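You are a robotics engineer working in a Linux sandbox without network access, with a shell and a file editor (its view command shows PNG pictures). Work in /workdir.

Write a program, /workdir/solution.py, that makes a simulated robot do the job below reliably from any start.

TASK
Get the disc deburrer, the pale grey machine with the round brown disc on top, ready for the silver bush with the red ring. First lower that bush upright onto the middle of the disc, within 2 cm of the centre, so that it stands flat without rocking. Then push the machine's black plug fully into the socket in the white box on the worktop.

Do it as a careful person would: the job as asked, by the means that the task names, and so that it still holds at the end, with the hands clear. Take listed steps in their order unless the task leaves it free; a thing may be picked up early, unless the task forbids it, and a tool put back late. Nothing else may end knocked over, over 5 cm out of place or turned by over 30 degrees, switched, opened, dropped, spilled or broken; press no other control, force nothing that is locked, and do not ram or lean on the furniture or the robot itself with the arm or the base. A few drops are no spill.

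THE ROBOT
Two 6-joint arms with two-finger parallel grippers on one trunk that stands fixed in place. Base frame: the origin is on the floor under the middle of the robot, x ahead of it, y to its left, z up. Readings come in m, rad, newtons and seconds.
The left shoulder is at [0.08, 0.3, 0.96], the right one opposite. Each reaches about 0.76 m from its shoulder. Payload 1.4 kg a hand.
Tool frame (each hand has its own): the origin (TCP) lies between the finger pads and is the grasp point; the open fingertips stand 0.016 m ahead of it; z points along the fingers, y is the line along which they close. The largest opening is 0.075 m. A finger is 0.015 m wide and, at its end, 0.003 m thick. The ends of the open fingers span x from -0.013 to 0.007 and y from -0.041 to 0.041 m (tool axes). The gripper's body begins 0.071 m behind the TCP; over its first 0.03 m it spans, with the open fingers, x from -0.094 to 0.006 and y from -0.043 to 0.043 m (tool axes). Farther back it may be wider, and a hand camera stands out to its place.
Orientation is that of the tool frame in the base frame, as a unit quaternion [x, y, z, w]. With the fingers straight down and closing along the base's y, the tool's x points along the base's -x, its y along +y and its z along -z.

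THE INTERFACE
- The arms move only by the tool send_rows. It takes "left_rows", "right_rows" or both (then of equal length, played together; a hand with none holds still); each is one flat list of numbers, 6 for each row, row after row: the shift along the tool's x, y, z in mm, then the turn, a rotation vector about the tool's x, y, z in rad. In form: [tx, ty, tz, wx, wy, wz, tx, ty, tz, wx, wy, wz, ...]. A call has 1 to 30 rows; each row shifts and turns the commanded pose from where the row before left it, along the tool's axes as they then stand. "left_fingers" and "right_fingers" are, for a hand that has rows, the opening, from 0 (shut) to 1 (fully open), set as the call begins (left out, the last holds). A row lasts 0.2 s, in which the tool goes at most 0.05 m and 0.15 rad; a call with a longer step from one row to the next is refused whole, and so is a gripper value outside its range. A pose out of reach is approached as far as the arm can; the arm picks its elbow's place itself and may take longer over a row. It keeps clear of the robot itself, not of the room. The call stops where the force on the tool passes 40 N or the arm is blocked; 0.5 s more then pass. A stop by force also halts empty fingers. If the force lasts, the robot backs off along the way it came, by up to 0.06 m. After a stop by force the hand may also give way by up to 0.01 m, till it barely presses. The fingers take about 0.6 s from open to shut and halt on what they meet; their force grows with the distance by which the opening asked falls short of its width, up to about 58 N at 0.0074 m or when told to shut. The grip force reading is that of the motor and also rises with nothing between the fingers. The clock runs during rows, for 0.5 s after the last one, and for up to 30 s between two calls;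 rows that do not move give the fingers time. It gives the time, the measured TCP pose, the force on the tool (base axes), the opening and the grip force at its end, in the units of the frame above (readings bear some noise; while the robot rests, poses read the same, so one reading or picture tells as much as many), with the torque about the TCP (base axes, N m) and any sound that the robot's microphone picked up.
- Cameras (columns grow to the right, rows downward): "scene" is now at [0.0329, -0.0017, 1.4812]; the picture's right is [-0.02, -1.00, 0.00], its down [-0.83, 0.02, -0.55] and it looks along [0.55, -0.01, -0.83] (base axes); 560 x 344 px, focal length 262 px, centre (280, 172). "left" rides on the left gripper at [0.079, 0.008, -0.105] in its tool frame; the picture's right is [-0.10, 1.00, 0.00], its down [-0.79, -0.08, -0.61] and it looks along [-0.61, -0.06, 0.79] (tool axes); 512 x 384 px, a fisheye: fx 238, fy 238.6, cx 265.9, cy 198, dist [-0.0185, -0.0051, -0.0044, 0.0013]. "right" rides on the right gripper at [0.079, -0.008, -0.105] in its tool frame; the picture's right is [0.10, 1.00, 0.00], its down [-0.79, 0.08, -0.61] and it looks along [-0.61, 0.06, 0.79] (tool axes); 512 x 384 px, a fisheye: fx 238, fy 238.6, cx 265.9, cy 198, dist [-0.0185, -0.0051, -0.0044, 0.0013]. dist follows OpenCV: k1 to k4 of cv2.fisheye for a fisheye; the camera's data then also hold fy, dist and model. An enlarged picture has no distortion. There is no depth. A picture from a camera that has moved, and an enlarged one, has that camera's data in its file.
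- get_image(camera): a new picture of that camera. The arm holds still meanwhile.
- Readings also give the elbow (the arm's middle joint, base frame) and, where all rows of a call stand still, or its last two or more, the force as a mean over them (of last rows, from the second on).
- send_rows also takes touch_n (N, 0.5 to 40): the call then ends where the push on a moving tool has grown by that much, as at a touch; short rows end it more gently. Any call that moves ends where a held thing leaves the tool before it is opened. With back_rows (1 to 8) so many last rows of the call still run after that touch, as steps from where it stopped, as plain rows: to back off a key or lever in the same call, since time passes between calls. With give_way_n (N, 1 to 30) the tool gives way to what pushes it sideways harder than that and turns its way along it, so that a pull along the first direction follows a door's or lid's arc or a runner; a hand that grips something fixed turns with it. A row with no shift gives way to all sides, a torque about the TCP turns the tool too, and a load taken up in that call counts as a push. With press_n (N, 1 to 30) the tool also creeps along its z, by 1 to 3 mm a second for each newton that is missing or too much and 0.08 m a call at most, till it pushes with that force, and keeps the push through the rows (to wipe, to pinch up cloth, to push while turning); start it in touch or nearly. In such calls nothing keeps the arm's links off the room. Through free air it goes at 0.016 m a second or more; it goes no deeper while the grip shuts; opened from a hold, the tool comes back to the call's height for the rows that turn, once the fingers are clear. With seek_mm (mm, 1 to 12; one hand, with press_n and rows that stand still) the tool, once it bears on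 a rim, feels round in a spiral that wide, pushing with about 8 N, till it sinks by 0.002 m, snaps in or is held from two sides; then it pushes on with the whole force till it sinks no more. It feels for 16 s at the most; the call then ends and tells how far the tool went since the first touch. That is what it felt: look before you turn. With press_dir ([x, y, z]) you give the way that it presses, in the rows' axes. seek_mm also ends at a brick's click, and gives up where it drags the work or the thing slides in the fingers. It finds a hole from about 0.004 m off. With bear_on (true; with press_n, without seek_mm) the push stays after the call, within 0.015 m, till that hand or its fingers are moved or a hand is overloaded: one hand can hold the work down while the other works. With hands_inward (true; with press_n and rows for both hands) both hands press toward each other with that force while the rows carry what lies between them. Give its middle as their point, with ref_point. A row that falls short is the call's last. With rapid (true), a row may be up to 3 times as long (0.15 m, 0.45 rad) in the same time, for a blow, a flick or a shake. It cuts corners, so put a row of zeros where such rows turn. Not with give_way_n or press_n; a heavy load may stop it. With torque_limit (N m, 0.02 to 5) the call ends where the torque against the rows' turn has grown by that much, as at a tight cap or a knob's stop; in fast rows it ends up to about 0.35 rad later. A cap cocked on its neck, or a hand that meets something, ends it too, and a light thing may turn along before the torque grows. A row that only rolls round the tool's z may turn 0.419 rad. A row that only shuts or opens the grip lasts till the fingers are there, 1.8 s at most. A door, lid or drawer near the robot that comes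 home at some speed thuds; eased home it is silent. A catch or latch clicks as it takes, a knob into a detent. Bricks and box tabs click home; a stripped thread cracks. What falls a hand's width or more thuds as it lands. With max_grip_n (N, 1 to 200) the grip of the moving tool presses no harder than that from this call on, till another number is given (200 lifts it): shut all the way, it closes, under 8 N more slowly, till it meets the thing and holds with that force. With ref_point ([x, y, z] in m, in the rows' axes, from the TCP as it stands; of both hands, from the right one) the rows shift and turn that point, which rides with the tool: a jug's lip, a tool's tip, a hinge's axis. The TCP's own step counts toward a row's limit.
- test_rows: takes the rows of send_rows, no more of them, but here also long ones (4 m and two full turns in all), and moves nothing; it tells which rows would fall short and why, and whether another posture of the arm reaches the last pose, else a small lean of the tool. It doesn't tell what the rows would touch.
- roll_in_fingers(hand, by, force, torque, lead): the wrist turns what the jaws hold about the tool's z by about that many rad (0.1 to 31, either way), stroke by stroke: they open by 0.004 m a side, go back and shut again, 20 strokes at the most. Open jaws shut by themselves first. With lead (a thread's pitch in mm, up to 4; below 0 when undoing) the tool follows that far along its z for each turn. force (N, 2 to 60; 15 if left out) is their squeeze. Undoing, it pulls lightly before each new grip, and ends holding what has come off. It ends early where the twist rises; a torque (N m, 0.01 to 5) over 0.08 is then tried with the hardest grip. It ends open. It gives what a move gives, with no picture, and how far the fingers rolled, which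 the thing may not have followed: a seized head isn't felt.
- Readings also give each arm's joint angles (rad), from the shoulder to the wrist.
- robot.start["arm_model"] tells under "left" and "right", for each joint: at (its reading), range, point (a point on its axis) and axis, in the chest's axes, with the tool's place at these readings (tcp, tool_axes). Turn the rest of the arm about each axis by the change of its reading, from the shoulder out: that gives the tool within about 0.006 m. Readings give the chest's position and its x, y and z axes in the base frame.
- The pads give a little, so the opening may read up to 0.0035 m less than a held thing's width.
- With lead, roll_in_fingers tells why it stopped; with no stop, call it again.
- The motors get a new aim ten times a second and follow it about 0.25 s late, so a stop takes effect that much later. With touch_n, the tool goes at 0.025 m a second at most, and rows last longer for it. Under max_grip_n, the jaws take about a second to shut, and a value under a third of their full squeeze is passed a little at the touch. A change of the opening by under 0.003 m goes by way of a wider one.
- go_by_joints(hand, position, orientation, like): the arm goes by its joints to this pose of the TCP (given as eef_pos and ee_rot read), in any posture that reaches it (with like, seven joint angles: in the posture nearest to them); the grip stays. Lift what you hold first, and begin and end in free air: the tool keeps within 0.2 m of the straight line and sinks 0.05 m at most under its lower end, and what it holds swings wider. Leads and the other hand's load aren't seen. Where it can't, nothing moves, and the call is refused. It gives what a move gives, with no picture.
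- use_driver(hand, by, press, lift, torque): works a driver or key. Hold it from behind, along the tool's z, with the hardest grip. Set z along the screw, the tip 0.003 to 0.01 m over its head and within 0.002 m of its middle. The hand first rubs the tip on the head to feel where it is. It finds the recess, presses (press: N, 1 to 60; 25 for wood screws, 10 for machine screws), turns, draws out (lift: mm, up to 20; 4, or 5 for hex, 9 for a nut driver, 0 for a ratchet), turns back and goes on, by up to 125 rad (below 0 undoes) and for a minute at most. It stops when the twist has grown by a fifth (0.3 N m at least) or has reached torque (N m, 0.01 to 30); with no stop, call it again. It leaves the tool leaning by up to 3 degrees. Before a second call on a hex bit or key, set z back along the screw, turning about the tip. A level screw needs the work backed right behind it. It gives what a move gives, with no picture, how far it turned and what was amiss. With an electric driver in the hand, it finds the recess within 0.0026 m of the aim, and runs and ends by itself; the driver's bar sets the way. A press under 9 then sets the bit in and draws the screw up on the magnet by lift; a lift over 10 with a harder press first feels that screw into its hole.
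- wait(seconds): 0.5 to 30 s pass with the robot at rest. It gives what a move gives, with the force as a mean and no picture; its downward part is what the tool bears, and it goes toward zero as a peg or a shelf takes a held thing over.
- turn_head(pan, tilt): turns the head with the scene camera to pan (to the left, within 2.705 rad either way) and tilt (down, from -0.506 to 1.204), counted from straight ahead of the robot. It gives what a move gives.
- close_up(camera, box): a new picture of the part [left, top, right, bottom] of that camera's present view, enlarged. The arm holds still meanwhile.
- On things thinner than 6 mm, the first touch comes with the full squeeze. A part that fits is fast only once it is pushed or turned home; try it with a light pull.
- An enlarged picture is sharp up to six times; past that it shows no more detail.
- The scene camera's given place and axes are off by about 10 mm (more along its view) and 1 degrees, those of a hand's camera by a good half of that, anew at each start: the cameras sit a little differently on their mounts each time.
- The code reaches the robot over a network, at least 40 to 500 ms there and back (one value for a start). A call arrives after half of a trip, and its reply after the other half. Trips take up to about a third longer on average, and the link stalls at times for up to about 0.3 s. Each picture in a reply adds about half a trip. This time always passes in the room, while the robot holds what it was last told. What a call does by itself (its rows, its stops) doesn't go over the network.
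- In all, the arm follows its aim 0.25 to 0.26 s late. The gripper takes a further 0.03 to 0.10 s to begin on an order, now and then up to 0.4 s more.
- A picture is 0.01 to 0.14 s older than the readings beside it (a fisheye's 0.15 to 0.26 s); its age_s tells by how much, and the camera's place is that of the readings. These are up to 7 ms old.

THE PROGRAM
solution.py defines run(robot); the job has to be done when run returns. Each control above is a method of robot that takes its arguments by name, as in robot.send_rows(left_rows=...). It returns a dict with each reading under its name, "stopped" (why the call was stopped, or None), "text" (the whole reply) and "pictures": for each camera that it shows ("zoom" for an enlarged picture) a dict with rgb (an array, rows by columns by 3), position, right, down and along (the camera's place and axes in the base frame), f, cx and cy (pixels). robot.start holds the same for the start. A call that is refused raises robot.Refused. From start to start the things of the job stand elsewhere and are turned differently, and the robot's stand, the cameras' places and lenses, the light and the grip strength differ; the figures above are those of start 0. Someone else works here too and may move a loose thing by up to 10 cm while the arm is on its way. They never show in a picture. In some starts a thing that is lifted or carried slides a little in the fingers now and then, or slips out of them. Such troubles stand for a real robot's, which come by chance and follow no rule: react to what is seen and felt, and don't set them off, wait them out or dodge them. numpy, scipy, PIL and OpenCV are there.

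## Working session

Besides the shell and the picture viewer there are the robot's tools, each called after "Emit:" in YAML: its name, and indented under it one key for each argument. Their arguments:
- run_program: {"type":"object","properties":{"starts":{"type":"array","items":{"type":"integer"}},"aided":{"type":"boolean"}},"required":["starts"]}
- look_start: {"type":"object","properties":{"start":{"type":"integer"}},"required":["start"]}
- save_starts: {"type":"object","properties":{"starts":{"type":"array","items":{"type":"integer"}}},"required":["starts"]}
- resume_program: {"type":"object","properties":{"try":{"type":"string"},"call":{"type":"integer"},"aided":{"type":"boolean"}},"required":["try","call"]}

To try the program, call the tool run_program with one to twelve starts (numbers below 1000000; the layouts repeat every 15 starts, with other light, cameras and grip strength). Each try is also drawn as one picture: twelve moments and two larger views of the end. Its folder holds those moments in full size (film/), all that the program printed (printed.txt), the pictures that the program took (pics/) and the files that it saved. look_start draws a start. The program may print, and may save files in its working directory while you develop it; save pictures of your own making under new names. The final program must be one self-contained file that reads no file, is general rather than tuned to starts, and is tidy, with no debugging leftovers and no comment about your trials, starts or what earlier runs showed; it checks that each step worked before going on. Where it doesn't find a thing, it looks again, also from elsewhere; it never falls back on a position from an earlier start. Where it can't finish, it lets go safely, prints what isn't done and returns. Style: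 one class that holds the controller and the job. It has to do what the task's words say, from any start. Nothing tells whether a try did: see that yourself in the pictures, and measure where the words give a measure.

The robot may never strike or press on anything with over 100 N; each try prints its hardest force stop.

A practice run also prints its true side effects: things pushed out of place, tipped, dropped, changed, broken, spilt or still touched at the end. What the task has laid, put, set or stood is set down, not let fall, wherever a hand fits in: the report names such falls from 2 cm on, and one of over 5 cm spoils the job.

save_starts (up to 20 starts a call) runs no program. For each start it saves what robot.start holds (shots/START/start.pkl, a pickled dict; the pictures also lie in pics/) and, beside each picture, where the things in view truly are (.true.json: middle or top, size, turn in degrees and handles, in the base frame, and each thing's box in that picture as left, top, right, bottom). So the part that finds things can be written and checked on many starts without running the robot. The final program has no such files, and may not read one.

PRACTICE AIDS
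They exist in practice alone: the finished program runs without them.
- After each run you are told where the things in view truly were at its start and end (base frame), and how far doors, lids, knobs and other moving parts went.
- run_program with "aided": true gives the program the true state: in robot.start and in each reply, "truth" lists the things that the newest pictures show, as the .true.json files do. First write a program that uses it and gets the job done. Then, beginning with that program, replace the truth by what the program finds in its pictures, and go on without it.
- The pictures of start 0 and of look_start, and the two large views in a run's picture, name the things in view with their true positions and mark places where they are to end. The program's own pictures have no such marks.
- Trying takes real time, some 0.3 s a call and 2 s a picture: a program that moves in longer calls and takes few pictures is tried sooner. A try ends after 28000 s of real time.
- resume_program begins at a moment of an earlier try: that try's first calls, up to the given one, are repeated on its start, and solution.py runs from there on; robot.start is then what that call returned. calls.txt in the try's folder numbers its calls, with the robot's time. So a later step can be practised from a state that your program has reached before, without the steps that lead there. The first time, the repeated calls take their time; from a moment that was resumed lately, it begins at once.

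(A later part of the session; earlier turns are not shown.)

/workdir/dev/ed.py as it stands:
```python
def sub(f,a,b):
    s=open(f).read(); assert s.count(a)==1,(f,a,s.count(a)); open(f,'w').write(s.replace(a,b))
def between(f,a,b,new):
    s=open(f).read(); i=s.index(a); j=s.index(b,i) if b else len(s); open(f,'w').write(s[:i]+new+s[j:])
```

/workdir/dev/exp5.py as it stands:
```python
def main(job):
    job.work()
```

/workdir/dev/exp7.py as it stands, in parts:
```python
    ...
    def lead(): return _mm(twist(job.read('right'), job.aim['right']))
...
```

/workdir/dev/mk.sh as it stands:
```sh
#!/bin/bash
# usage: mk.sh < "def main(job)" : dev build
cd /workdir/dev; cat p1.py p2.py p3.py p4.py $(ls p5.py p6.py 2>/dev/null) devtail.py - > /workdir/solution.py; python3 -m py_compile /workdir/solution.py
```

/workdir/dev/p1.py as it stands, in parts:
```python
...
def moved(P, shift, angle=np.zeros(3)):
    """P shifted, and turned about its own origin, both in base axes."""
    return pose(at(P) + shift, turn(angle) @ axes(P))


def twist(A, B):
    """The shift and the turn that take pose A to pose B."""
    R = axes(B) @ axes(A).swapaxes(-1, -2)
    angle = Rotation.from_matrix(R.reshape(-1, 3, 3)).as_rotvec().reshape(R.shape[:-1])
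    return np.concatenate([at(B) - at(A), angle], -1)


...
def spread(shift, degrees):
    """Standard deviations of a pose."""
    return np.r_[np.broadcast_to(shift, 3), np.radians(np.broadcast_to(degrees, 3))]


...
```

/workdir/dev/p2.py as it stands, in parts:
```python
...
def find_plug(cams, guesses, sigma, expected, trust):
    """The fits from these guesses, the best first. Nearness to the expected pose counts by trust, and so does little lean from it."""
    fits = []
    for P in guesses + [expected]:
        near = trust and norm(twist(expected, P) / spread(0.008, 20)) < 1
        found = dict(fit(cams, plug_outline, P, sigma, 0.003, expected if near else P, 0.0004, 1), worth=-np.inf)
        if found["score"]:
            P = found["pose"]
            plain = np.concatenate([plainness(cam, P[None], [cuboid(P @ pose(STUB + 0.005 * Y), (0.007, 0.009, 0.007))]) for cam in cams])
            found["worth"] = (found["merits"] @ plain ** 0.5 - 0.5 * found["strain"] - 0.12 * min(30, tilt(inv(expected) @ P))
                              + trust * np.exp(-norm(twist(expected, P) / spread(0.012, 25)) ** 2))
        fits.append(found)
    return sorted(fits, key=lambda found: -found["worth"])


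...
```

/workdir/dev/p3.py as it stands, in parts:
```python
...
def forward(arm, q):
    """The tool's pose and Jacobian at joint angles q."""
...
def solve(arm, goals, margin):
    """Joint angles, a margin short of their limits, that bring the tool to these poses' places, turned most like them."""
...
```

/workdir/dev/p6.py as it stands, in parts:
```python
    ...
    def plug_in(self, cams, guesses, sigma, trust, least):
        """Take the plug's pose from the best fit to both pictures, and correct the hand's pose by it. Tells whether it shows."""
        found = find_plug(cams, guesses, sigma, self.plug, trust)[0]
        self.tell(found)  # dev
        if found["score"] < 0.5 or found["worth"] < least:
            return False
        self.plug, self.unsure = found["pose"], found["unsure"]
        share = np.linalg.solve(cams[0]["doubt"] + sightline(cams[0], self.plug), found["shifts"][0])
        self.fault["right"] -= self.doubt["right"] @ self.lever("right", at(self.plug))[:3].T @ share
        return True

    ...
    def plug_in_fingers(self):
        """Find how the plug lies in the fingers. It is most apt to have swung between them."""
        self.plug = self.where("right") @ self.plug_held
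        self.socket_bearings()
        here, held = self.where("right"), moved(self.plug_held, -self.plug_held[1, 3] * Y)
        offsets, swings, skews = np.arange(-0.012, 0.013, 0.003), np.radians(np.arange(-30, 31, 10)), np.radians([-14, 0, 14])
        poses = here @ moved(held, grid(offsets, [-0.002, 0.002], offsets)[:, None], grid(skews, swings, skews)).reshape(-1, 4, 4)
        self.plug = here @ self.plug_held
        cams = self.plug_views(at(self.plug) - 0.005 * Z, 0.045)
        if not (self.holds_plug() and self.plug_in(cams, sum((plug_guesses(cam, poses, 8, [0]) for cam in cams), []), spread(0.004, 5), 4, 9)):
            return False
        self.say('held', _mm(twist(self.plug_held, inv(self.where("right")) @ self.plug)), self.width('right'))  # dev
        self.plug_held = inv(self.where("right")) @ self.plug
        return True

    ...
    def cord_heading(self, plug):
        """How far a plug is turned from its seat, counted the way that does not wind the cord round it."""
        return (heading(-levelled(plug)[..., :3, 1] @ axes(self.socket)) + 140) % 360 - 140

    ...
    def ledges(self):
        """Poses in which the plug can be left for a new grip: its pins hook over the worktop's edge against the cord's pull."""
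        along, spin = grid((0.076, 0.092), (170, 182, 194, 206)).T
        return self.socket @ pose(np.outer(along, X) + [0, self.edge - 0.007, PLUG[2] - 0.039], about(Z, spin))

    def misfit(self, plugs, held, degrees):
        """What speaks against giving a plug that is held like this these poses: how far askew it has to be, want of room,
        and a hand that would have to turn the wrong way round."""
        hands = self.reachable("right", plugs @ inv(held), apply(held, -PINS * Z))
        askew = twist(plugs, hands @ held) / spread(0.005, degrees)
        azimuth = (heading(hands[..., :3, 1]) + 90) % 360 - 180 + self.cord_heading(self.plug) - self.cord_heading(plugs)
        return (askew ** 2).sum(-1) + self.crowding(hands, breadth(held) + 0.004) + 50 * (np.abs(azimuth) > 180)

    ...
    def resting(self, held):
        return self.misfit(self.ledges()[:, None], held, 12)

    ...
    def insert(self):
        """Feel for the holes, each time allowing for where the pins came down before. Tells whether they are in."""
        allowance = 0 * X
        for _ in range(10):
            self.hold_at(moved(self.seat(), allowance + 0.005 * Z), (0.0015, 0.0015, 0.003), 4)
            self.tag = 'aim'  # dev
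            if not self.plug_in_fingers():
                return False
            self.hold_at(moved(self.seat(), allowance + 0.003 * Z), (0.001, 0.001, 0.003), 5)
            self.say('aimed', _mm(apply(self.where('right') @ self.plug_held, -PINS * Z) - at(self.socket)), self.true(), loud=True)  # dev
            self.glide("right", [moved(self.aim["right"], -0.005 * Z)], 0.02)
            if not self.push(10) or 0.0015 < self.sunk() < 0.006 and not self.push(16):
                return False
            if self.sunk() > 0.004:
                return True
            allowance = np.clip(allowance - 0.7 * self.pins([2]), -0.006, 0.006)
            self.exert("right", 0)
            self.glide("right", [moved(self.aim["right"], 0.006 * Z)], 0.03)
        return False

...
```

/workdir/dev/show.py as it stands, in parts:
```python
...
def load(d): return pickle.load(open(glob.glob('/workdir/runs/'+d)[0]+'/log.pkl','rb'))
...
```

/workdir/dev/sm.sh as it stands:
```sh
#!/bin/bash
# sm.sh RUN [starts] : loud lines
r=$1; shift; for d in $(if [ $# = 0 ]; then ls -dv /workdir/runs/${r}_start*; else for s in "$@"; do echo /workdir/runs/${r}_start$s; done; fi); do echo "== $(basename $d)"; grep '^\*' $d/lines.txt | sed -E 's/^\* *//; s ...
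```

```bash
cd /workdir/dev; cat > mv.py <<'E'
import sys,pickle,numpy as np
np.set_printoptions(precision=1,suppress=True,linewidth=170)
L=pickle.load(open('/workdir/runs/%s/log.pkl'%sys.argv[1],'rb')); a,b=float(sys.argv[2]),float(sys.argv[3])
S=L['state']['socket'][:3,3]
for hand,aim,read,where,q,f,w,t in L['state']['moves']:
    if a<=t<=b: print('%.1f'%t,hand[0],'aim',(aim[:3,3]-S)*1000,'read',(read[:3,3]-S)*1000,'lead',(aim[:3,3]-read[:3,3])*1000,'elbow %.2f'%q[2],'f',np.array(f),'w %.1f'%(w*1000))
E
python3 mv.py 073_start5 70 125; python3 mv.py 073_start5 340 380
```

```text
76.3 r aim [ 77.  -18.1  53. ] read [ 77.8 -19.2  58.4] lead [-0.8  1.2 -5.5] elbow 0.70 f [ 0.7 -0.5  1.4] w 71.9
77.6 r aim [ 75.9 -16.9  49.1] read [ 75.7 -19.   51.5] lead [ 0.2  2.2 -2.4] elbow 0.70 f [-0.4 -0.7  0.1] w 71.9
97.4 r aim [ 75.9 -16.9  49.1] read [ 75.5 -18.2  51.1] lead [ 0.4  1.4 -2. ] elbow 0.70 f [-1.4 -1.1 -0.3] w 71.9
100.2 r aim [ 78.6 -19.1  33.5] read [ 78.7 -17.2  40.5] lead [-0.1 -1.9 -7.1] elbow 0.56 f [ 2.3  2.2 -0.4] w 71.9
102.0 r aim [ 78.3 -22.3  25.7] read [ 78.3 -20.9  20.5] lead [-0.  -1.4  5.2] elbow 0.61 f [-2.6 -0.4 -0.3] w 71.9
103.5 r aim [ 78.6 -21.8  35.3] read [ 79.4 -20.8  23. ] lead [-0.9 -0.9 12.3] elbow 0.62 f [11.1  3.7  1. ] w 71.9
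113.7 r aim [ 77.8 -23.5  31.3] read [ 78.2 -21.9  35.5] lead [-0.4 -1.6 -4.2] elbow 0.59 f [-8.3 -2.  -1.7] w 71.9
116.1 r aim [ 78.2 -24.3  17.8] read [ 78.8 -22.4  21.2] lead [-0.7 -1.9 -3.4] elbow 0.48 f [-5.9 -1.2 -0.1] w 71.9
118.4 r aim [ 78.  -24.2   6.1] read [ 77.4 -22.7   0.8] lead [ 0.5 -1.5  5.2] elbow 0.56 f [5.6 1.5 0.3] w 71.9
119.7 r aim [ 79.3 -23.8  10.9] read [ 77.4 -22.5   2.1] lead [ 1.8 -1.2  8.7] elbow 0.57 f [ 2.3  1.3 -1.1] w 71.9
120.9 r aim [ 80.6 -23.6  14.4] read [ 78.5 -22.6   2.9] lead [ 2.  -0.9 11.5] elbow 0.58 f [7.7 2.  0.5] w 71.9
122.4 r aim [ 80.8 -23.2  17.1] read [ 81.2 -22.1  13.5] lead [-0.4 -1.1  3.6] elbow 0.55 f [-1.9 -0.4 -1.3] w 71.9
350.6 r aim [ 56.7 -81.7   9.7] read [ 57.  -85.1  12.7] lead [-0.3  3.4 -3.1] elbow 0.94 f [-4.5  0.3 -0.2] w 69.5
355.0 r aim [ 69.1 -70.1  -5. ] read [ 70.9 -72.4  -0.6] lead [-1.8  2.4 -4.4] elbow 0.59 f [-7.  -0.2 -1.1] w 69.5
356.7 r aim [ 68.1 -71.   -9.5] read [ 67.1 -73.  -15.3] lead [1.  2.  5.8] elbow 0.64 f [ 3.7 -0.9 -0.6] w 69.5
358.1 r aim [ 70.8 -71.4  -0.9] read [ 68.4 -72.8 -13.3] lead [ 2.4  1.5 12.3] elbow 0.69 f [ 5.6 -1.1 -0.2] w 69.5
369.7 r aim [ 78.5 -69.   -3.8] read [ 80.  -71.5   0.7] lead [-1.5  2.6 -4.5] elbow 0.51 f [-6.4  0.3 -1.3] w 69.5
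371.4 r aim [ 75.  -67.8 -16.9] read [ 77.  -70.7 -12.4] lead [-2.1  3.  -4.5] elbow 0.53 f [ 0.  -0.6  1.3] w 69.5
372.9 r aim [ 74.3 -67.4 -20.2] read [ 74.6 -70.6 -20.7] lead [-0.3  3.2  0.5] elbow 0.56 f [ 6.8 -1.8  0.5] w 69.5
374.3 r aim [ 76.1 -67.2 -16.4] read [ 76.7 -69.6 -20.8] lead [-0.7  2.4  4.4] elbow 0.55 f [ 3.2 -0.3  0.2] w 69.5
376.1 r aim [ 82.2 -64.9 -20.8] read [ 81.4 -67.4 -23.5] lead [0.8 2.5 2.7] elbow 0.55 f [ 1.1 -0.9 -0.3] w 69.5
377.5 r aim [ 83.8 -64.9 -23.1] read [ 84.6 -67.2 -20.7] lead [-0.9  2.4 -2.4] elbow 0.53 f [ 7.5 -1.2 -0.2] w 69.5
378.8 r aim [ 82.2 -65.  -27.5] read [ 83.3 -67.2 -24.9] lead [-1.2  2.3 -2.6] elbow 0.54 f [-2.2  0.3  0.8] w 69.5
```

```bash
cd /workdir/dev; cat > fr.py <<'E'
import sys,pickle,glob
exec(open('p1.py').read()+open('p3.py').read())
np.set_printoptions(precision=1,suppress=True,linewidth=170)
def data(d,hand='right'):
    L=pickle.load(open(d+'/log.pkl','rb')); arm=L['state']['arm'][hand]
    M=[m for m in L['state']['moves'] if m[0]==hand]
    out=[]
    for m in M:
        _,aim,read,where,q,f,w,t=m
        P,J=forward(arm,q)
        goal=moved(P,*np.split(twist(read,aim),2))
        qa=q.copy()
        for _ in range(8):
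            P,J=forward(arm,qa); qa=qa+np.linalg.solve(J.T@J+1e-6*np.eye(6),J.T@twist(P,goal))
        out.append(np.r_[q,qa,w,t])
    return np.array(out)
if __name__=='__main__':
  for d in sys.argv[1:]:
    D=data('/workdir/runs/'+d); q,qa=D[:,:6],D[:,6:12]; dq=np.diff(q,axis=0); lead=(qa-q)[1:]*1000; free=D[1:,12]>0.062
    print(d,len(D))
    for j in range(6):
        s=''
        for name,sel in (('up',dq[:,j]>0.01),('down',dq[:,j]<-0.01),('stay',abs(dq[:,j])<0.002)):
            v=lead[sel&free,j]; s+=' %s %d %s'%(name,len(v),np.percentile(v,[10,50,90]) if len(v) else '')
        print(' j',j,s)
E
python3 fr.py 073_start5 073_start8 073_start14 072_start0
```

```text
073_start5 196
 j 0  up 9 [2.5 4.3 6.7] down 4 [-4.3 -2.9 -1.4] stay 32 [-1.7  2.   5.8]
 j 1  up 26 [-1.6 11.2 19.6] down 8 [-23.  -12.1   7.7] stay 5 [-10.8  -2.3  19.9]
 j 2  up 22 [-26.1  -7.1  15.9] down 25 [-28.   -4.1  18.1] stay 9 [-21.6 -13.    8.6]
 j 3  up 17 [-16.1   4.4  17.7] down 28 [-11.1   2.2  19.6] stay 6 [-1.   5.1 18.1]
 j 4  up 5 [0.8 5.  6.8] down 11 [-10.5  -8.5  -5.8] stay 28 [-7.7 -0.   5.9]
 j 5  up 11 [-2.3  1.6  5.6] down 9 [-12.4  -9.   -1.5] stay 23 [-4.7 -0.8  3.4]
073_start8 106
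 j 0  up 4 [2.6 4.7 7. ] down 4 [-2.4 -1.3  0.1] stay 9 [2.4 4.1 6.4]
 j 1  up 14 [-1.6 21.9 43.5] down 5 [-9.3 -6.2 22.6] stay 2 [-6.2  4.2 14.6]
 j 2  up 10 [-48.3 -26.8  -5.1] down 11 [-61.5 -18.1   3.2] stay 2 [-62.7 -53.1 -43.6]
 j 3  up 8 [ 4.5 16.  39.7] down 10 [-10.3   0.1  28. ] stay 4 [-5.2 19.4 56.8]
 j 4  up 3 [ 6.2 11.1 12.6] down 5 [-11.3  -8.   -4.9] stay 13 [-6.5 -0.   5.1]
 j 5  up 6 [ 0.6  8.3 11.3] down 3 [-6.5 -0.7 11.4] stay 6 [3.6 5.7 7.9]
073_start14 93
 j 0  up 2 [3.8 4.  4.1] down 1 [-1.7 -1.7 -1.7] stay 6 [-0.4  1.3  2.3]
 j 1  up 6 [-7.1 12.4 16.1] down 3 [-24.9 -22.6  -8.1] stay 1 [-27.2 -27.2 -27.2]
 j 2  up 4 [ 4.2 15.4 27.8] down 6 [-10.3  -5.2  16.3] stay 1 [14.9 14.9 14.9]
 j 3  up 6 [-14.7  -0.4   5.9] down 5 [-20.   -8.2  -1.5] stay 0 
 j 4  up 4 [ 4.6  8.1 11.8] down 2 [-10.7  -9.   -7.3] stay 7 [-11.4  -8.1  11.2]
 j 5  up 1 [-1.9 -1.9 -1.9] down 3 [-5.7 -1.5  1.4] stay 5 [0.9 3.  6.9]
072_start0 58
 j 0  up 1 [4.9 4.9 4.9] down 1 [1.3 1.3 1.3] stay 0 
 j 1  up 1 [16. 16. 16.] down 1 [-6.3 -6.3 -6.3] stay 0 
 j 2  up 1 [8.8 8.8 8.8] down 1 [-18.4 -18.4 -18.4] stay 0 
 j 3  up 1 [12.6 12.6 12.6] down 1 [-11.4 -11.4 -11.4] stay 0 
 j 4  up 1 [9.7 9.7 9.7] down 1 [-8.4 -8.4 -8.4] stay 0 
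 j 5  up 1 [-2.4 -2.4 -2.4] down 1 [-6.3 -6.3 -6.3] stay 0 
```

```bash
cd /workdir/dev; python3 - <<'E'
from ed import *
sub('p6.py','''        if found["score"] < 0.5 or found["worth"] < least:''','''        if found["score"] < 0.42 or found["worth"] < least:''')
sub('p6.py','''        return self.misfit(self.ledges()[:, None], held, 12)''','''        return self.misfit(self.ledges()[:, None], held, 12) + ((self.cord_heading(self.ledges())[:, None] - 80) / 28) ** 2''')
sub('p2.py','''+ trust * np.exp(-norm(twist(expected, P) / spread(0.012, 25)) ** 2))''','''+ trust / (1 + norm(twist(expected, P) / spread(0.007, 15)) ** 2))''')
sub('p6.py','''spread(0.004, 5), 4, 9)):''','''spread(0.004, 5), 7, 11)):''')
sub('p6.py','''            self.tag = 'aim'  # dev
            if not self.plug_in_fingers():
                return False''','''            self.tag = 'aim'  # dev
            if not (self.plug_in_fingers() or self.plug_in_fingers()):
                return False''')
E
bash mk.sh < exp5.py
```

```text
(no output)
```

Emit:
run_program:
  starts: [31,32,33,34,36,37,39,40,42,43]
  aided: true

```text
start 31: the program ran to its end; ended at 385 s after 181 calls; force stops 0; side effects: none; picture: runs/074_start31/film.png
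truly, at the start (base frame, m): red-ringed short bush middle [0.561, 0.149, 0.899], turned 23.0 degrees; abrasive disc middle [0.647, 0.0, 0.961], turned to 0.0 degrees (shut 0.0, open 360.0); disc deburrer plug middle [0.68, -0.16, 0.891], turned -9.0 degrees; socket middle [0.607, -0.147, 0.898], turned 90.0 degrees; reject bin middle [0.69, 0.26, 0.915], turned 90.0 degrees; suction head middle [0.645, -0.53, 0.89], turned 90.0 degrees; vent button middle [0.645, -0.53, 0.922], slid to -0.0 (shut 0.0, open 0.003)
truly, at the end (base frame, m): red-ringed short bush middle [0.642, 0.001, 0.995], turned 18.0 degrees; abrasive disc middle [0.647, 0.0, 0.961], turned to 2.3 degrees (shut 0.0, open 360.0); disc deburrer plug middle [0.607, -0.147, 0.912], turned 90.0 degrees; socket middle [0.607, -0.147, 0.898], turned 90.0 degrees; reject bin middle [0.69, 0.26, 0.915], turned 90.0 degrees; vent button middle [0.645, -0.53, 0.922], slid to -0.0 (shut 0.0, open 0.003); disc deburrer cord middle [0.666, -0.121, 0.904]; suction head middle [0.645, -0.53, 0.89], turned 90.0 degrees
truly, parts that move: abrasive disc turns from 0 (shut) to 360 (open) degrees: 0 at the start, -0.2 to 2.5 on the way, 2.3 at the end; vent button slides from 0 (shut) to 3 (open) mm: -0 at the start, -0 to -0 on the way, -0 at the end; parts scale tare button slides from 0 (shut) to 2 (open) mm: -0 at the start, -0 to -0 on the way, -0 at the end

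start 32: the program ran to its end; ended at 422 s after 167 calls; force stops 1, the hardest at 40 N; side effects: none; picture: runs/074_start32/film.png
truly, at the start (base frame, m): red-ringed short bush middle [0.558, 0.12, 0.899], turned -127.0 degrees; abrasive disc middle [0.597, 0.0, 0.961], turned to 0.0 degrees (shut 0.0, open 360.0); disc deburrer plug middle [0.666, -0.14, 0.891], turned 35.0 degrees; socket middle [0.557, -0.147, 0.898], turned 90.0 degrees; reject bin middle [0.64, 0.26, 0.915], turned 90.0 degrees; suction head middle [0.595, -0.53, 0.89], turned 90.0 degrees; vent button middle [0.595, -0.53, 0.922], slid to -0.0 (shut 0.0, open 0.003); disc deburrer cord middle [0.667, -0.144, 0.888]; machined bush middle [0.8, -0.142, 0.902], turned 90.0 degrees; finished part carrier middle [0.8, -0.11, 0.876], turned 90.0 degrees
truly, at the end (base frame, m): red-ringed short bush middle [0.593, 0.0, 0.995], turned -125.0 degrees; abrasive disc middle [0.597, 0.0, 0.961], turned to 0.3 degrees (shut 0.0, open 360.0); disc deburrer plug middle [0.557, -0.147, 0.912], turned 90.0 degrees; socket middle [0.557, -0.147, 0.898], turned 90.0 degrees; reject bin middle [0.644, 0.277, 0.915], turned 82.0 degrees; vent button middle [0.595, -0.53, 0.922], slid to -0.0 (shut 0.0, open 0.003); disc deburrer cord middle [0.622, -0.131, 0.894]; suction head middle [0.595, -0.53, 0.89], turned 90.0 degrees; machined bush middle [0.8, -0.142, 0.902], turned 90.0 degrees
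truly, parts that move: abrasive disc turns from 0 (shut) to 360 (open) degrees: 0 at the start, 0 to 0.4 on the way, 0.3 at the end; vent button slides from 0 (shut) to 3 (open) mm: -0 at the start, -0 to -0 on the way, -0 at the end; parts scale tare button slides from 0 (shut) to 2 (open) mm: -0 at the start, -0 to -0 on the way, -0 at the end

start 33: the program ran to its end; ended at 417 s after 200 calls; force stops 1, the hardest at 40 N; side effects: none; picture: runs/074_start33/film.png
truly, at the start (base frame, m): red-ringed short bush middle [0.515, 0.207, 0.899], turned -164.0 degrees; abrasive disc middle [0.597, 0.05, 0.961], turned to 0.0 degrees (shut 0.0, open 360.0); disc deburrer plug middle [0.651, -0.085, 0.891], turned 25.0 degrees; socket middle [0.557, -0.097, 0.898], turned 90.0 degrees; reject bin middle [0.64, 0.31, 0.915], turned 90.0 degrees; suction head middle [0.595, -0.48, 0.89], turned 90.0 degrees; vent button middle [0.595, -0.48, 0.922], slid to -0.0 (shut 0.0, open 0.003); disc deburrer cord middle [0.653, -0.094, 0.887]; black nest plate middle [0.499, -0.687, 0.8], turned 90.0 degrees
truly, at the end (base frame, m): red-ringed short bush middle [0.594, 0.05, 0.995], turned -165.0 degrees; abrasive disc middle [0.597, 0.05, 0.961], turned to 2.3 degrees (shut 0.0, open 360.0); disc deburrer plug middle [0.557, -0.097, 0.912], turned 90.0 degrees; socket middle [0.557, -0.097, 0.898], turned 90.0 degrees; reject bin middle [0.64, 0.31, 0.915], turned 90.0 degrees; vent button middle [0.595, -0.48, 0.922], slid to -0.0 (shut 0.0, open 0.003); suction head middle [0.595, -0.48, 0.89], turned 90.0 degrees; disc deburrer cord middle [0.623, -0.082, 0.894]
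truly, parts that move: abrasive disc turns from 0 (shut) to 360 (open) degrees: 0 at the start, 0 to 2.4 on the way, 2.3 at the end; vent button slides from 0 (shut) to 3 (open) mm: -0 at the start, -0 to -0 on the way, -0 at the end; parts scale tare button slides from 0 (shut) to 2 (open) mm: -0 at the start, -0 to -0 on the way, -0 at the end

start 34: the program ran to its end; ended at 340 s after 145 calls; force stops 0; side effects: none; picture: runs/074_start34/film.png
truly, at the start (base frame, m): red-ringed short bush middle [0.515, 0.197, 0.899], turned 65.0 degrees; abrasive disc middle [0.597, 0.05, 0.961], turned to 0.0 degrees (shut 0.0, open 360.0); disc deburrer plug middle [0.646, -0.088, 0.891], turned 89.0 degrees; socket middle [0.557, -0.097, 0.898], turned 90.0 degrees; reject bin middle [0.64, 0.31, 0.915], turned 90.0 degrees; suction head middle [0.595, -0.48, 0.89], turned 90.0 degrees; vent button middle [0.595, -0.48, 0.922], slid to -0.0 (shut 0.0, open 0.003); disc deburrer cord middle [0.66, -0.081, 0.886]; black nest plate middle [0.499, -0.687, 0.8], turned 90.0 degrees
truly, at the end (base frame, m): red-ringed short bush middle [0.594, 0.051, 0.995], turned 65.0 degrees; abrasive disc middle [0.597, 0.05, 0.961], turned to 0.5 degrees (shut 0.0, open 360.0); disc deburrer plug middle [0.557, -0.097, 0.912], turned 90.0 degrees; socket middle [0.557, -0.097, 0.898], turned 90.0 degrees; reject bin middle [0.64, 0.31, 0.915], turned 90.0 degrees; vent button middle [0.595, -0.48, 0.922], slid to -0.0 (shut 0.0, open 0.003); suction head middle [0.595, -0.48, 0.89], turned 90.0 degrees; disc deburrer cord middle [0.618, -0.081, 0.894]
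truly, parts that move: abrasive disc turns from 0 (shut) to 360 (open) degrees: 0 at the start, 0 to 0.5 on the way, 0.5 at the end; vent button slides from 0 (shut) to 3 (open) mm: -0 at the start, -0 to -0 on the way, -0 at the end; parts scale tare button slides from 0 (shut) to 2 (open) mm: -0 at the start, -0 to -0 on the way, -0 at the end

start 36: the program ran to its end; ended at 476 s after 223 calls; force stops 0; side effects: none; picture: runs/074_start36/film.png
truly, at the start (base frame, m): red-ringed short bush middle [0.577, 0.139, 0.899], turned 96.0 degrees; abrasive disc middle [0.597, 0.0, 0.961], turned to 0.0 degrees (shut 0.0, open 360.0); disc deburrer plug middle [0.652, -0.14, 0.891], turned 154.0 degrees; socket middle [0.557, -0.147, 0.898], turned 90.0 degrees; reject bin middle [0.64, 0.26, 0.915], turned 90.0 degrees; suction head middle [0.595, -0.53, 0.89], turned 90.0 degrees; vent button middle [0.595, -0.53, 0.922], slid to -0.0 (shut 0.0, open 0.003); disc deburrer cord middle [0.656, -0.115, 0.887]; machined bush middle [0.8, -0.142, 0.902], turned 90.0 degrees; finished part carrier middle [0.8, -0.11, 0.876], turned 90.0 degrees
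truly, at the end (base frame, m): red-ringed short bush middle [0.595, 0.001, 0.995], turned 84.0 degrees; abrasive disc middle [0.597, 0.0, 0.961], turned to 0.7 degrees (shut 0.0, open 360.0); disc deburrer plug middle [0.557, -0.147, 0.912], turned 90.0 degrees; socket middle [0.557, -0.147, 0.898], turned 90.0 degrees; reject bin middle [0.64, 0.26, 0.915], turned 90.0 degrees; disc deburrer cord middle [0.619, -0.131, 0.894]; vent button middle [0.595, -0.53, 0.922], slid to -0.0 (shut 0.0, open 0.003); suction head middle [0.595, -0.53, 0.89], turned 90.0 degrees
truly, parts that move: abrasive disc turns from 0 (shut) to 360 (open) degrees: 0 at the start, 0 to 0.7 on the way, 0.7 at the end; vent button slides from 0 (shut) to 3 (open) mm: -0 at the start, -0 to -0 on the way, -0 at the end; parts scale tare button slides from 0 (shut) to 2 (open) mm: -0 at the start, -0 to -0 on the way, -0 at the end

start 37: the program ran to its end; ended at 331 s after 174 calls; force stops 0; side effects: none; picture: runs/074_start37/film.png
truly, at the start (base frame, m): red-ringed short bush middle [0.556, 0.136, 0.899], turned 160.0 degrees; abrasive disc middle [0.597, 0.0, 0.961], turned to 0.0 degrees (shut 0.0, open 360.0); disc deburrer plug middle [0.629, -0.163, 0.891], turned 12.0 degrees; socket middle [0.557, -0.147, 0.898], turned 90.0 degrees; reject bin middle [0.64, 0.26, 0.915], turned 90.0 degrees; disc deburrer cord middle [0.645, -0.154, 0.886]; suction head middle [0.595, -0.53, 0.89], turned 90.0 degrees; vent button middle [0.595, -0.53, 0.922], slid to -0.0 (shut 0.0, open 0.003); machined bush middle [0.8, -0.142, 0.902], turned 90.0 degrees; finished part carrier middle [0.8, -0.11, 0.876], turned 90.0 degrees
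truly, at the end (base frame, m): red-ringed short bush middle [0.598, -0.002, 0.995], turned 160.0 degrees; abrasive disc middle [0.597, 0.0, 0.961], turned to -0.0 degrees (shut 0.0, open 360.0); disc deburrer plug middle [0.557, -0.147, 0.912], turned 90.0 degrees; socket middle [0.557, -0.147, 0.898], turned 90.0 degrees; reject bin middle [0.64, 0.26, 0.915], turned 90.0 degrees; disc deburrer cord middle [0.622, -0.131, 0.892]; vent button middle [0.595, -0.53, 0.922], slid to -0.0 (shut 0.0, open 0.003); suction head middle [0.595, -0.53, 0.89], turned 90.0 degrees; machined bush middle [0.8, -0.142, 0.902], turned 90.0 degrees
truly, parts that move: abrasive disc turns from 0 (shut) to 360 (open) degrees: 0 at the start, 0 to 0 on the way, -0 at the end; vent button slides from 0 (shut) to 3 (open) mm: -0 at the start, -0 to -0 on the way, -0 at the end; parts scale tare button slides from 0 (shut) to 2 (open) mm: -0 at the start, -0 to -0 on the way, -0 at the end

start 39: the program ran to its end; ended at 383 s after 162 calls; force stops 0; side effects: bush tipped; picture: runs/074_start39/film.png
truly, at the start (base frame, m): red-ringed short bush middle [0.541, 0.029, 0.899], turned 176.0 degrees; abrasive disc middle [0.597, -0.1, 0.961], turned to 0.0 degrees (shut 0.0, open 360.0); disc deburrer plug middle [0.66, -0.245, 0.891], turned -27.0 degrees; socket middle [0.557, -0.247, 0.898], turned 90.0 degrees; reject bin middle [0.64, 0.16, 0.915], turned 90.0 degrees; suction head middle [0.595, -0.63, 0.89], turned 90.0 degrees; vent button middle [0.595, -0.63, 0.922], slid to -0.0 (shut 0.0, open 0.003); machined bush middle [0.8, -0.242, 0.902], turned 90.0 degrees; finished part carrier middle [0.8, -0.21, 0.876], turned 90.0 degrees
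truly, at the end (base frame, m): red-ringed short bush middle [0.625, -0.077, 0.983], turned 105.0 degrees; abrasive disc middle [0.597, -0.1, 0.961], turned to 5.1 degrees (shut 0.0, open 360.0); disc deburrer plug middle [0.557, -0.247, 0.912], turned 90.0 degrees; socket middle [0.557, -0.247, 0.898], turned 90.0 degrees; disc deburrer cord middle [0.616, -0.221, 0.904]; reject bin middle [0.64, 0.16, 0.915], turned 90.0 degrees; vent button middle [0.595, -0.63, 0.922], slid to -0.0 (shut 0.0, open 0.003); suction head middle [0.595, -0.63, 0.89], turned 90.0 degrees; machined bush middle [0.8, -0.242, 0.902], turned 90.0 degrees
truly, parts that move: abrasive disc turns from 0 (shut) to 360 (open) degrees: 0 at the start, 0 to 5.1 on the way, 5.1 at the end; vent button slides from 0 (shut) to 3 (open) mm: -0 at the start, -0 to -0 on the way, -0 at the end; parts scale tare button slides from 0 (shut) to 2 (open) mm: -0 at the start, -0 to -0 on the way, -0 at the end

start 40: the program ran to its end; ended at 433 s after 184 calls; force stops 0; side effects: bush tipped; bush was dropped, not set down; red-ringed short bush was let fall 10 cm into its place; picture: runs/074_start40/film.png
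truly, at the start (base frame, m): red-ringed short bush middle [0.524, 0.077, 0.899], turned 143.0 degrees; abrasive disc middle [0.547, -0.05, 0.961], turned to 0.0 degrees (shut 0.0, open 360.0); disc deburrer plug middle [0.599, -0.232, 0.891], turned 114.0 degrees; socket middle [0.507, -0.197, 0.898], turned 90.0 degrees; disc deburrer cord middle [0.617, -0.189, 0.887]; reject bin middle [0.59, 0.21, 0.915], turned 90.0 degrees; suction head middle [0.545, -0.58, 0.89], turned 90.0 degrees; vent button middle [0.545, -0.58, 0.922], slid to -0.0 (shut 0.0, open 0.003); machined bush middle [0.75, -0.192, 0.902], turned 90.0 degrees; finished part carrier middle [0.75, -0.16, 0.876], turned 90.0 degrees; square cover plate middle [0.826, -0.36, 0.871], turned 86.0 degrees; machined bush middle [0.818, -0.192, 0.902], turned 90.0 degrees
truly, at the end (base frame, m): red-ringed short bush middle [0.588, 0.103, 0.887], turned 141.0 degrees; abrasive disc middle [0.547, -0.05, 0.961], turned to 0.0 degrees (shut 0.0, open 360.0); disc deburrer plug middle [0.599, -0.232, 0.891], turned 114.0 degrees; socket middle [0.507, -0.197, 0.898], turned 90.0 degrees; reject bin middle [0.588, 0.215, 0.915], turned 90.0 degrees; disc deburrer cord middle [0.617, -0.189, 0.887]; parts scale middle [0.82, 0.04, 0.879], turned 90.0 degrees; suction head middle [0.545, -0.58, 0.89], turned 90.0 degrees; vent button middle [0.545, -0.58, 0.922], slid to -0.0 (shut 0.0, open 0.003); machined bush middle [0.75, -0.192, 0.902], turned 90.0 degrees; finished part carrier middle [0.75, -0.16, 0.876], turned 90.0 degrees; machined bush middle [0.818, -0.127, 0.902], turned 90.0 degrees; machined bush middle [0.818, -0.192, 0.902], turned 90.0 degrees; square cover plate middle [0.826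, -0.36, 0.871], turned 86.0 degrees
truly, parts that move: abrasive disc turns from 0 (shut) to 360 (open) degrees: 0 at the start, 0 to 0 on the way, 0 at the end; vent button slides from 0 (shut) to 3 (open) mm: -0 at the start, -0 to -0 on the way, -0 at the end; parts scale tare button slides from 0 (shut) to 2 (open) mm: -0 at the start, -0 to -0 on the way, -0 at the end
the bush does not stand on the middle of the disc

start 42: the program did not end by itself; ended at 115 s after 63 calls; force stops 0; side effects: none; picture: runs/074_start42/film.png
truly, at the start (base frame, m): red-ringed short bush middle [0.524, 0.12, 0.899], turned -163.0 degrees; abrasive disc middle [0.597, 0.0, 0.961], turned to 0.0 degrees (shut 0.0, open 360.0); disc deburrer plug middle [0.671, -0.136, 0.891], turned 96.0 degrees; socket middle [0.557, -0.147, 0.898], turned 90.0 degrees; reject bin middle [0.64, 0.26, 0.915], turned 90.0 degrees; suction head middle [0.595, -0.53, 0.89], turned 90.0 degrees; vent button middle [0.595, -0.53, 0.922], slid to -0.0 (shut 0.0, open 0.003); machined bush middle [0.8, -0.142, 0.902], turned 90.0 degrees; finished part carrier middle [0.8, -0.11, 0.876], turned 90.0 degrees
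truly, at the end (base frame, m): red-ringed short bush middle [0.594, -0.002, 0.995], turned -153.0 degrees; abrasive disc middle [0.597, 0.0, 0.961], turned to -0.1 degrees (shut 0.0, open 360.0); disc deburrer plug middle [0.671, -0.136, 0.891], turned 96.0 degrees; socket middle [0.557, -0.147, 0.898], turned 90.0 degrees; disc deburrer cord middle [0.682, -0.124, 0.888]; suction head middle [0.595, -0.53, 0.89], turned 90.0 degrees; reject bin middle [0.64, 0.26, 0.915], turned 90.0 degrees; machined bush middle [0.8, -0.142, 0.902], turned 90.0 degrees; finished part carrier middle [0.8, -0.11, 0.876], turned 90.0 degrees; square cover plate middle [0.876, -0.31, 0.871], turned 86.0 degrees; machined bush middle [0.868, -0.142, 0.902], turned 90.0 degrees; square cover plate middle [0.878, -0.415, 0.871], turned 91.0 degrees; machined bush middle [0.868, -0.077, 0.902], turned 90.0 degrees
truly, parts that move: abrasive disc turns from 0 (shut) to 360 (open) degrees: 0 at the start, -0.1 to 0 on the way, -0.1 at the end; vent button slides from 0 (shut) to 3 (open) mm: -0 at the start, -0 to -0 on the way, -0 at the end

start 43: the program ran to its end; ended at 1145 s after 531 calls; force stops 4, the hardest at 40 N; side effects: none; picture: runs/074_start43/film.png
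truly, at the start (base frame, m): red-ringed short bush middle [0.568, 0.098, 0.899], turned 152.0 degrees; abrasive disc middle [0.647, -0.05, 0.961], turned to 0.0 degrees (shut 0.0, open 360.0); disc deburrer plug middle [0.713, -0.201, 0.891], turned 3.0 degrees; socket middle [0.607, -0.197, 0.898], turned 90.0 degrees; reject bin middle [0.69, 0.21, 0.915], turned 90.0 degrees; disc deburrer cord middle [0.709, -0.199, 0.887]; suction head middle [0.645, -0.58, 0.89], turned 90.0 degrees; vent button middle [0.645, -0.58, 0.922], slid to -0.0 (shut 0.0, open 0.003)
truly, at the end (base frame, m): red-ringed short bush middle [0.646, -0.052, 0.995], turned 124.0 degrees; abrasive disc middle [0.647, -0.05, 0.961], turned to -0.9 degrees (shut 0.0, open 360.0); disc deburrer plug middle [0.607, -0.197, 0.912], turned 90.0 degrees; socket middle [0.607, -0.197, 0.898], turned 90.0 degrees; reject bin middle [0.69, 0.21, 0.915], turned 90.0 degrees; disc deburrer cord middle [0.673, -0.178, 0.893]; vent button middle [0.645, -0.58, 0.922], slid to -0.0 (shut 0.0, open 0.003); suction head middle [0.645, -0.58, 0.89], turned 90.0 degrees
truly, parts that move: abrasive disc turns from 0 (shut) to 360 (open) degrees: 0 at the start, -0.9 to 0 on the way, -0.9 at the end; vent button slides from 0 (shut) to 3 (open) mm: -0 at the start, -0 to -0 on the way, -0 at the end; parts scale tare button slides from 0 (shut) to 2 (open) mm: -0 at the start, -0 to -0 on the way, -0 at the end
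```

```bash
cd /workdir/dev; cp ../solution.py old/sol074.py; W=150 bash sm.sh 074 39 40; ls ../runs/074_start42; cat ../runs/074_start42/printed.txt | tail; tail -5 ../runs/074_start42/calls.txt | cut -c1-200
```

```text
== 074_start39
13 bush from head [-54.8 130.6 -96 ] T [-56 129 29] yaw 176 tilt 0
13 plan bush 0.45 [np.float64(0.025), np.int64(-30), np.int64(65)]
27 bush width 34 T [-56 130 29] yaw 176 tilt 0
30 in hand [3.4 -0.8 1.5 0 -0.4 0.2] 0.034 T [-51 128 157] yaw 176 tilt 3
36 in hand [0.5 -0.6 0.4 -0.1 -0.6 0.3] 0.034 T [-2 -2 168] yaw 171 tilt 2
43 low T [-2 0 131] yaw 171 tilt 2
46 down [-2.1 0.5 1 0.7 0.8 0 ] T [-3 1 126] yaw 171 tilt 3
52 bush from head [-3.1 1 -0.4] T [-5 1 125] yaw 171 tilt 0
65 plan e -116 kind (90, 0) lean 30 yaw -6 roll -15 az -33 open 67 slant 0.2 cost 4.83 [-21.9 0 11.4]
72 plan e -117 kind (0, 32) lean 10 yaw 6 roll -0 az -109 open 62 slant 0.5 cost 4.25 [-4.8 -6.5 7.6]
78 plan e -117 kind (0, 32) lean 5 yaw 6 roll -0 az -109 open 59 slant 0.6 cost 4.56 [-4.7 2.3 7.6]
90 at [0.4 -0.4 -1.6] T [103 2 -18] yaw -27 tilt 4
93 width 42.9 for 42.7 T [102 2 -18] yaw -26 tilt 6
98 seating 2.60 resting 27.11
119 aimed [-0.2 0.2 5.4] T [-3 -1 27] yaw 89 tilt 8
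128 pushed 10 [1.9 -0.2 -6.6] sunk 5.1 T [-2 0 16] yaw 90 tilt 6
136 pushed 16 [2.6 -0.5 -10.5] sunk 8.4 T [-1 1 12] yaw 90 tilt 3
137 open T [-1 1 12] yaw 90 tilt 3
143 sunk 10.4 T [-1 1 12] yaw 90 tilt 3
151 tip [-2.1 0.6 26.7] T [0 0 8] yaw 90 tilt 1
152 right False the arm was blocked ['heard: snap']
152 pressed [2.8, 0.5, 3.4] [3.3 -0.8 25 ] T [0 0 3] yaw 90 tilt 0
154 open T [0 0 3] yaw 90 tilt 0
160 sunk 18.7 T [0 0 3] yaw 90 tilt 0
160 DONE T [0 0 3] yaw 90 tilt 0
== 074_start40
13 bush from head [-22 126.2 -98.3] T [-23 127 29] yaw 143 tilt 0
13 plan bush 0.83 [np.float64(0.025), np.int64(-30), np.int64(55)]
27 bush width 33.9 T [-23 127 29] yaw 143 tilt 0
28 left False the held thing left the tool; the commanded pose is no []
28 failed 0 T [-9 113 31] yaw 157 tilt 9
34 bush from head [-7.1 114.7 -98.1] T [-9 113 31] yaw 157 tilt 9
34 plan bush 1.32 [np.float64(0.031), np.int64(-60), np.int64(50)]
55 bush width 34.3 T [-9 113 31] yaw 157 tilt 9
56 left False the held thing left the tool; the commanded pose is no []
56 failed 0 T [41 153 17] yaw 141 tilt 91
62 bush from head [24.1 130.3 -81.2] T [41 153 17] yaw 141 tilt 91
62 plan righting 6.83 [np.float64(29.68276771455249), np.int64(-20), np.int64(55), np.int64(15)]
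71 failed 0.0405 T [41 153 17] yaw 141 tilt 91
78 bush from head [24 130.3 -81 ] T [41 153 17] yaw 141 tilt 91
78 plan righting 7.06 [np.float64(29.76972070406812), np.int64(-20), np.int64(55), np.int64(15)]
87 failed 0.0405 T [41 153 17] yaw 141 tilt 91
94 bush from head [24 130.3 -81.2] T [41 153 17] yaw 141 tilt 91
94 plan righting 6.71 [np.float64(29.61634947666664), np.int64(-20), np.int64(55), np.int64(15)]
103 failed 0.0405 T [41 153 17] yaw 141 tilt 91
110 bush from head [24.2 130.2 -81.2] T [41 153 17] yaw 141 tilt 91
110 plan righting 7.49 [np.float64(29.90893280820559), np.int64(-20), np.int64(55), np.int64(15)]
119 failed 0.0405 T [41 153 17] yaw 141 tilt 91
126 bush from head [24 130.3 -81.2] T [41 153 17] yaw 141 tilt 91
126 plan righting 6.65 [np.float64(29.593016849253317), np.int64(-20), np.int64(55), np.int64(15)]
135 failed 0.0405 T [41 153 17] yaw 141 tilt 91
142 bush from head [24.1 130.2 -81.1] T [41 153 17] yaw 141 tilt 91
142 plan righting 7.2 [np.float64(29.800241683813738), np.int64(-20), np.int64(55), np.int64(15)]
151 failed 0.0405 T [41 153 17] yaw 141 tilt 91
158 bush from head [23.8 130.3 -81 ] T [41 153 17] yaw 141 tilt 91
158 plan righting 6.74 [np.float64(29.612312257659227), np.int64(-20), np.int64(55), np.int64(15)]
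167 failed 0.0405 T [41 153 17] yaw 141 tilt 91
174 bush from head [25.1 129.3 -81.4] T [41 153 17] yaw 141 tilt 91
174 plan righting 8.33 [np.float64(252.91620855735215), np.int64(20), np.int64(0), np.int64(20)]
182 failed 0.0405 T [41 153 17] yaw 141 tilt 91
184 GAVE UP the bush does not stand on the middle of the disc
calls.txt
film
film.png
pics
printed.txt
solution.py
59 110.7 s send_rows
60 113.5 s wait
61 113.7 s close_up
62 114.5 s close_up
63 114.8 s close_up
```

```bash
cd /workdir/dev; free -m; cat /sys/fs/cgroup/memory.max /sys/fs/cgroup/memory.peak /sys/fs/cgroup/memory.events 2>/dev/null; wc -c ../runs/074_start42/printed.txt; ls ../runs/074_start42/pics | tail -5; W=130 bash sm.sh 074 43 | cut -c1-120
```

```text
               total        used        free      shared  buff/cache   available
Mem:            3984         341        3329          13         543        3643
Swap:              0           0           0
0 ../runs/074_start42/printed.txt
079_zoom.png
080_zoom.json
080_zoom.png
081_zoom.json
081_zoom.png
== 074_start43
13 bush from head [-81.3 146.4 -96.2] T [-79 148 29] yaw 152 tilt 0
13 plan bush 0.42 [np.float64(0.025), np.int64(0), np.int64(65)]
27 bush width 34 T [-79 149 29] yaw 152 tilt 0
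28 left False the held thing left the tool; the commanded pose is no []
28 failed 0 T [-79 151 29] yaw 153 tilt 0
34 bush from head [-80.6 149.2 -96.5] T [-79 151 29] yaw 153 tilt 0
34 plan bush 0.43 [np.float64(0.025), np.int64(0), np.int64(65)]
47 bush width 34 T [-79 152 29] yaw 154 tilt 0
50 in hand [0.1 1.6 0.1 1.3 0.7 0.2] 0.034 T [-73 149 152] yaw 154 tilt 2
57 in hand [-1.4 0.5 -0.2 0.3 1.1 0 ] 0.034 T [-3 -5 163] yaw 124 tilt 2
64 low T [0 -2 131] yaw 124 tilt 1
68 down [-1.7 0.5 1.4 0.4 0.8 -0.1] T [-1 -2 125] yaw 124 tilt 0
74 bush from head [0.4 -1.7 -0.5] T [-1 -2 125] yaw 124 tilt 0
88 plan e -86 kind (0, 32) lean 15 yaw -0 roll -5 az -88 open 53 slant 0.6 cost 5.56 [-2.8 2.9 4.5]
95 plan e -87 kind (0, 32) lean 15 yaw 6 roll -0 az -80 open 59 slant 0.5 cost 4.51 [-2.6 4.8 4.1]
107 right False the force on the tool passed its limit at 40 N (the re []
110 right False the force on the tool passed its limit at 40 N (the re []
110 short [2.9 -0 7.8] T [106 -4 -18] yaw 3 tilt 1
113 open T [106 -4 -18] yaw 3 tilt 1
122 sunk -0 T [106 -4 -18] yaw 3 tilt 1
122 plan e -86 kind (90, 0) lean 40 yaw -0 roll -0 az 5 open 58 slant 0.4 cost 5.03 [-23.4 0 4 ]
131 plan e -87 kind (90, 0) lean 45 yaw -0 roll -0 az 3 open 58 slant 0.3 cost 5.21 [-24.4 0 6.3]
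146 at [1.3 0.1 0.7] T [106 -4 -18] yaw 3 tilt 1
149 width 39.3 for 39.4 T [106 -3 -17] yaw 2 tilt 0
154 seating 3.41 resting 63.32
178 aimed [2.6 -0.3 4.1] T [-4 -1 26] yaw 89 tilt 12
187 pushed 10 [-6.7 -3.1 0.2] sunk 0 T [-10 -3 22] yaw 88 tilt 10
202 aimed [-1.6 3 3.8] T [-3 2 27] yaw 89 tilt 13
211 pushed 10 [-2.6 -1.1 1.1] sunk -0.4 T [-7 -1 23] yaw 88 tilt 11
214 right False the force on the tool passed its limit at 40 N (the re []
226 aimed [6.1 2.5 0.1] T [3 2 22] yaw 89 tilt 14
235 pushed 10 [0.8 -1.1 5.5] sunk -5.7 T [-3 -1 27] yaw 88 tilt 12
250 aimed [-2 4.8 1.5] T [-4 4 24] yaw 89 tilt 12
259 pushed 10 [-14.9 3.2 0.6] sunk 0 T [-18 3 22] yaw 88 tilt 9
274 aimed [-6.4 1.3 0.7] T [-10 0 22] yaw 89 tilt 11
283 pushed 10 [-8.7 0.6 0.1] sunk 0 T [-12 0 22] yaw 89 tilt 10
297 aimed [6.6 1.3 2.7] T [2 0 23] yaw 88 tilt 13
306 pushed 10 [-11.1 -2.3 0.3] sunk 0 T [-14 -2 22] yaw 88 tilt 9
320 aimed [6.7 3.4 1.4] T [2 3 23] yaw 88 tilt 12
329 pushed 10 [0.3 -2.5 0.9] sunk -1.2 T [-4 -2 22] yaw 89 tilt 12
344 aimed [8 5 4.3] T [3 5 27] yaw 88 tilt 13
353 pushed 10 [4.4 2.1 -0.3] sunk -0 T [0 2 21] yaw 88 tilt 12
368 aimed [5 2.1 0.2] T [1 1 22] yaw 88 tilt 12
377 pushed 10 [0.2 0.6 -4.2] sunk 4.2 T [-4 0 17] yaw 89 tilt 12
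385 pushed 16 [-1 -0.5 -1.2] sunk 1.4 T [-5 0 20] yaw 90 tilt 12
398 aimed [6.1 3.6 10.1] T [1 3 31] yaw 88 tilt 13
407 pushed 10 [0.5 0.4 -4.3] sunk 4.2 T [-4 0 17] yaw 89 tilt 11
415 pushed 16 [-5.9 -0.3 -0.1] sunk 0 T [-10 0 21] yaw 90 tilt 11
432 stand T [96 -7 -17] yaw 3 tilt 0
433 open T [88 -8 -12] yaw 30 tilt 28
441 sunk -0 T [74 -20 -18] yaw 11 tilt 46
441 plan e -72 kind (48, 0) lean 35 yaw -0 roll -0 az -19 open 66 slant 0.6 cost 2.28 [-3.2 2.9 17.5]
450 plan e -71 kind (48, 0) lean 35 yaw 0 roll 0 az -17 open 66 slant 0.7 cost 2.04 [-3.2 2.9 17.5]
461 at [0.4 0.4 -0.9] T [74 -20 -18] yaw 11 tilt 46
464 width 53 for 53 T [74 -20 -18] yaw 10 tilt 46
469 seating 0.01 resting 20.39
493 aimed [-0.5 -0.8 -1.3] T [0 0 20] yaw 91 tilt 1
501 pushed 10 [-0.8 -1.8 -12.5] sunk 13.3 T [0 0 9] yaw 90 tilt 1
502 open T [0 0 9] yaw 90 tilt 2
508 sunk 13.6 T [-1 0 9] yaw 90 tilt 2
518 tip [-0.3 1.7 22.7] T [0 0 7] yaw 90 tilt 1
519 right False the arm was blocked ['heard: snap']
519 pressed [-11.5, -2.9, -0.4] [5.4 3.7 24.1] T [0 0 3] yaw 90 tilt 0
521 open T [0 0 3] yaw 90 tilt 0
527 sunk 19 T [0 0 3] yaw 90 tilt 0
527 DONE T [0 0 3] yaw 90 tilt 0
528 right False the force on the tool passed its limit at 40 N (the r []
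```

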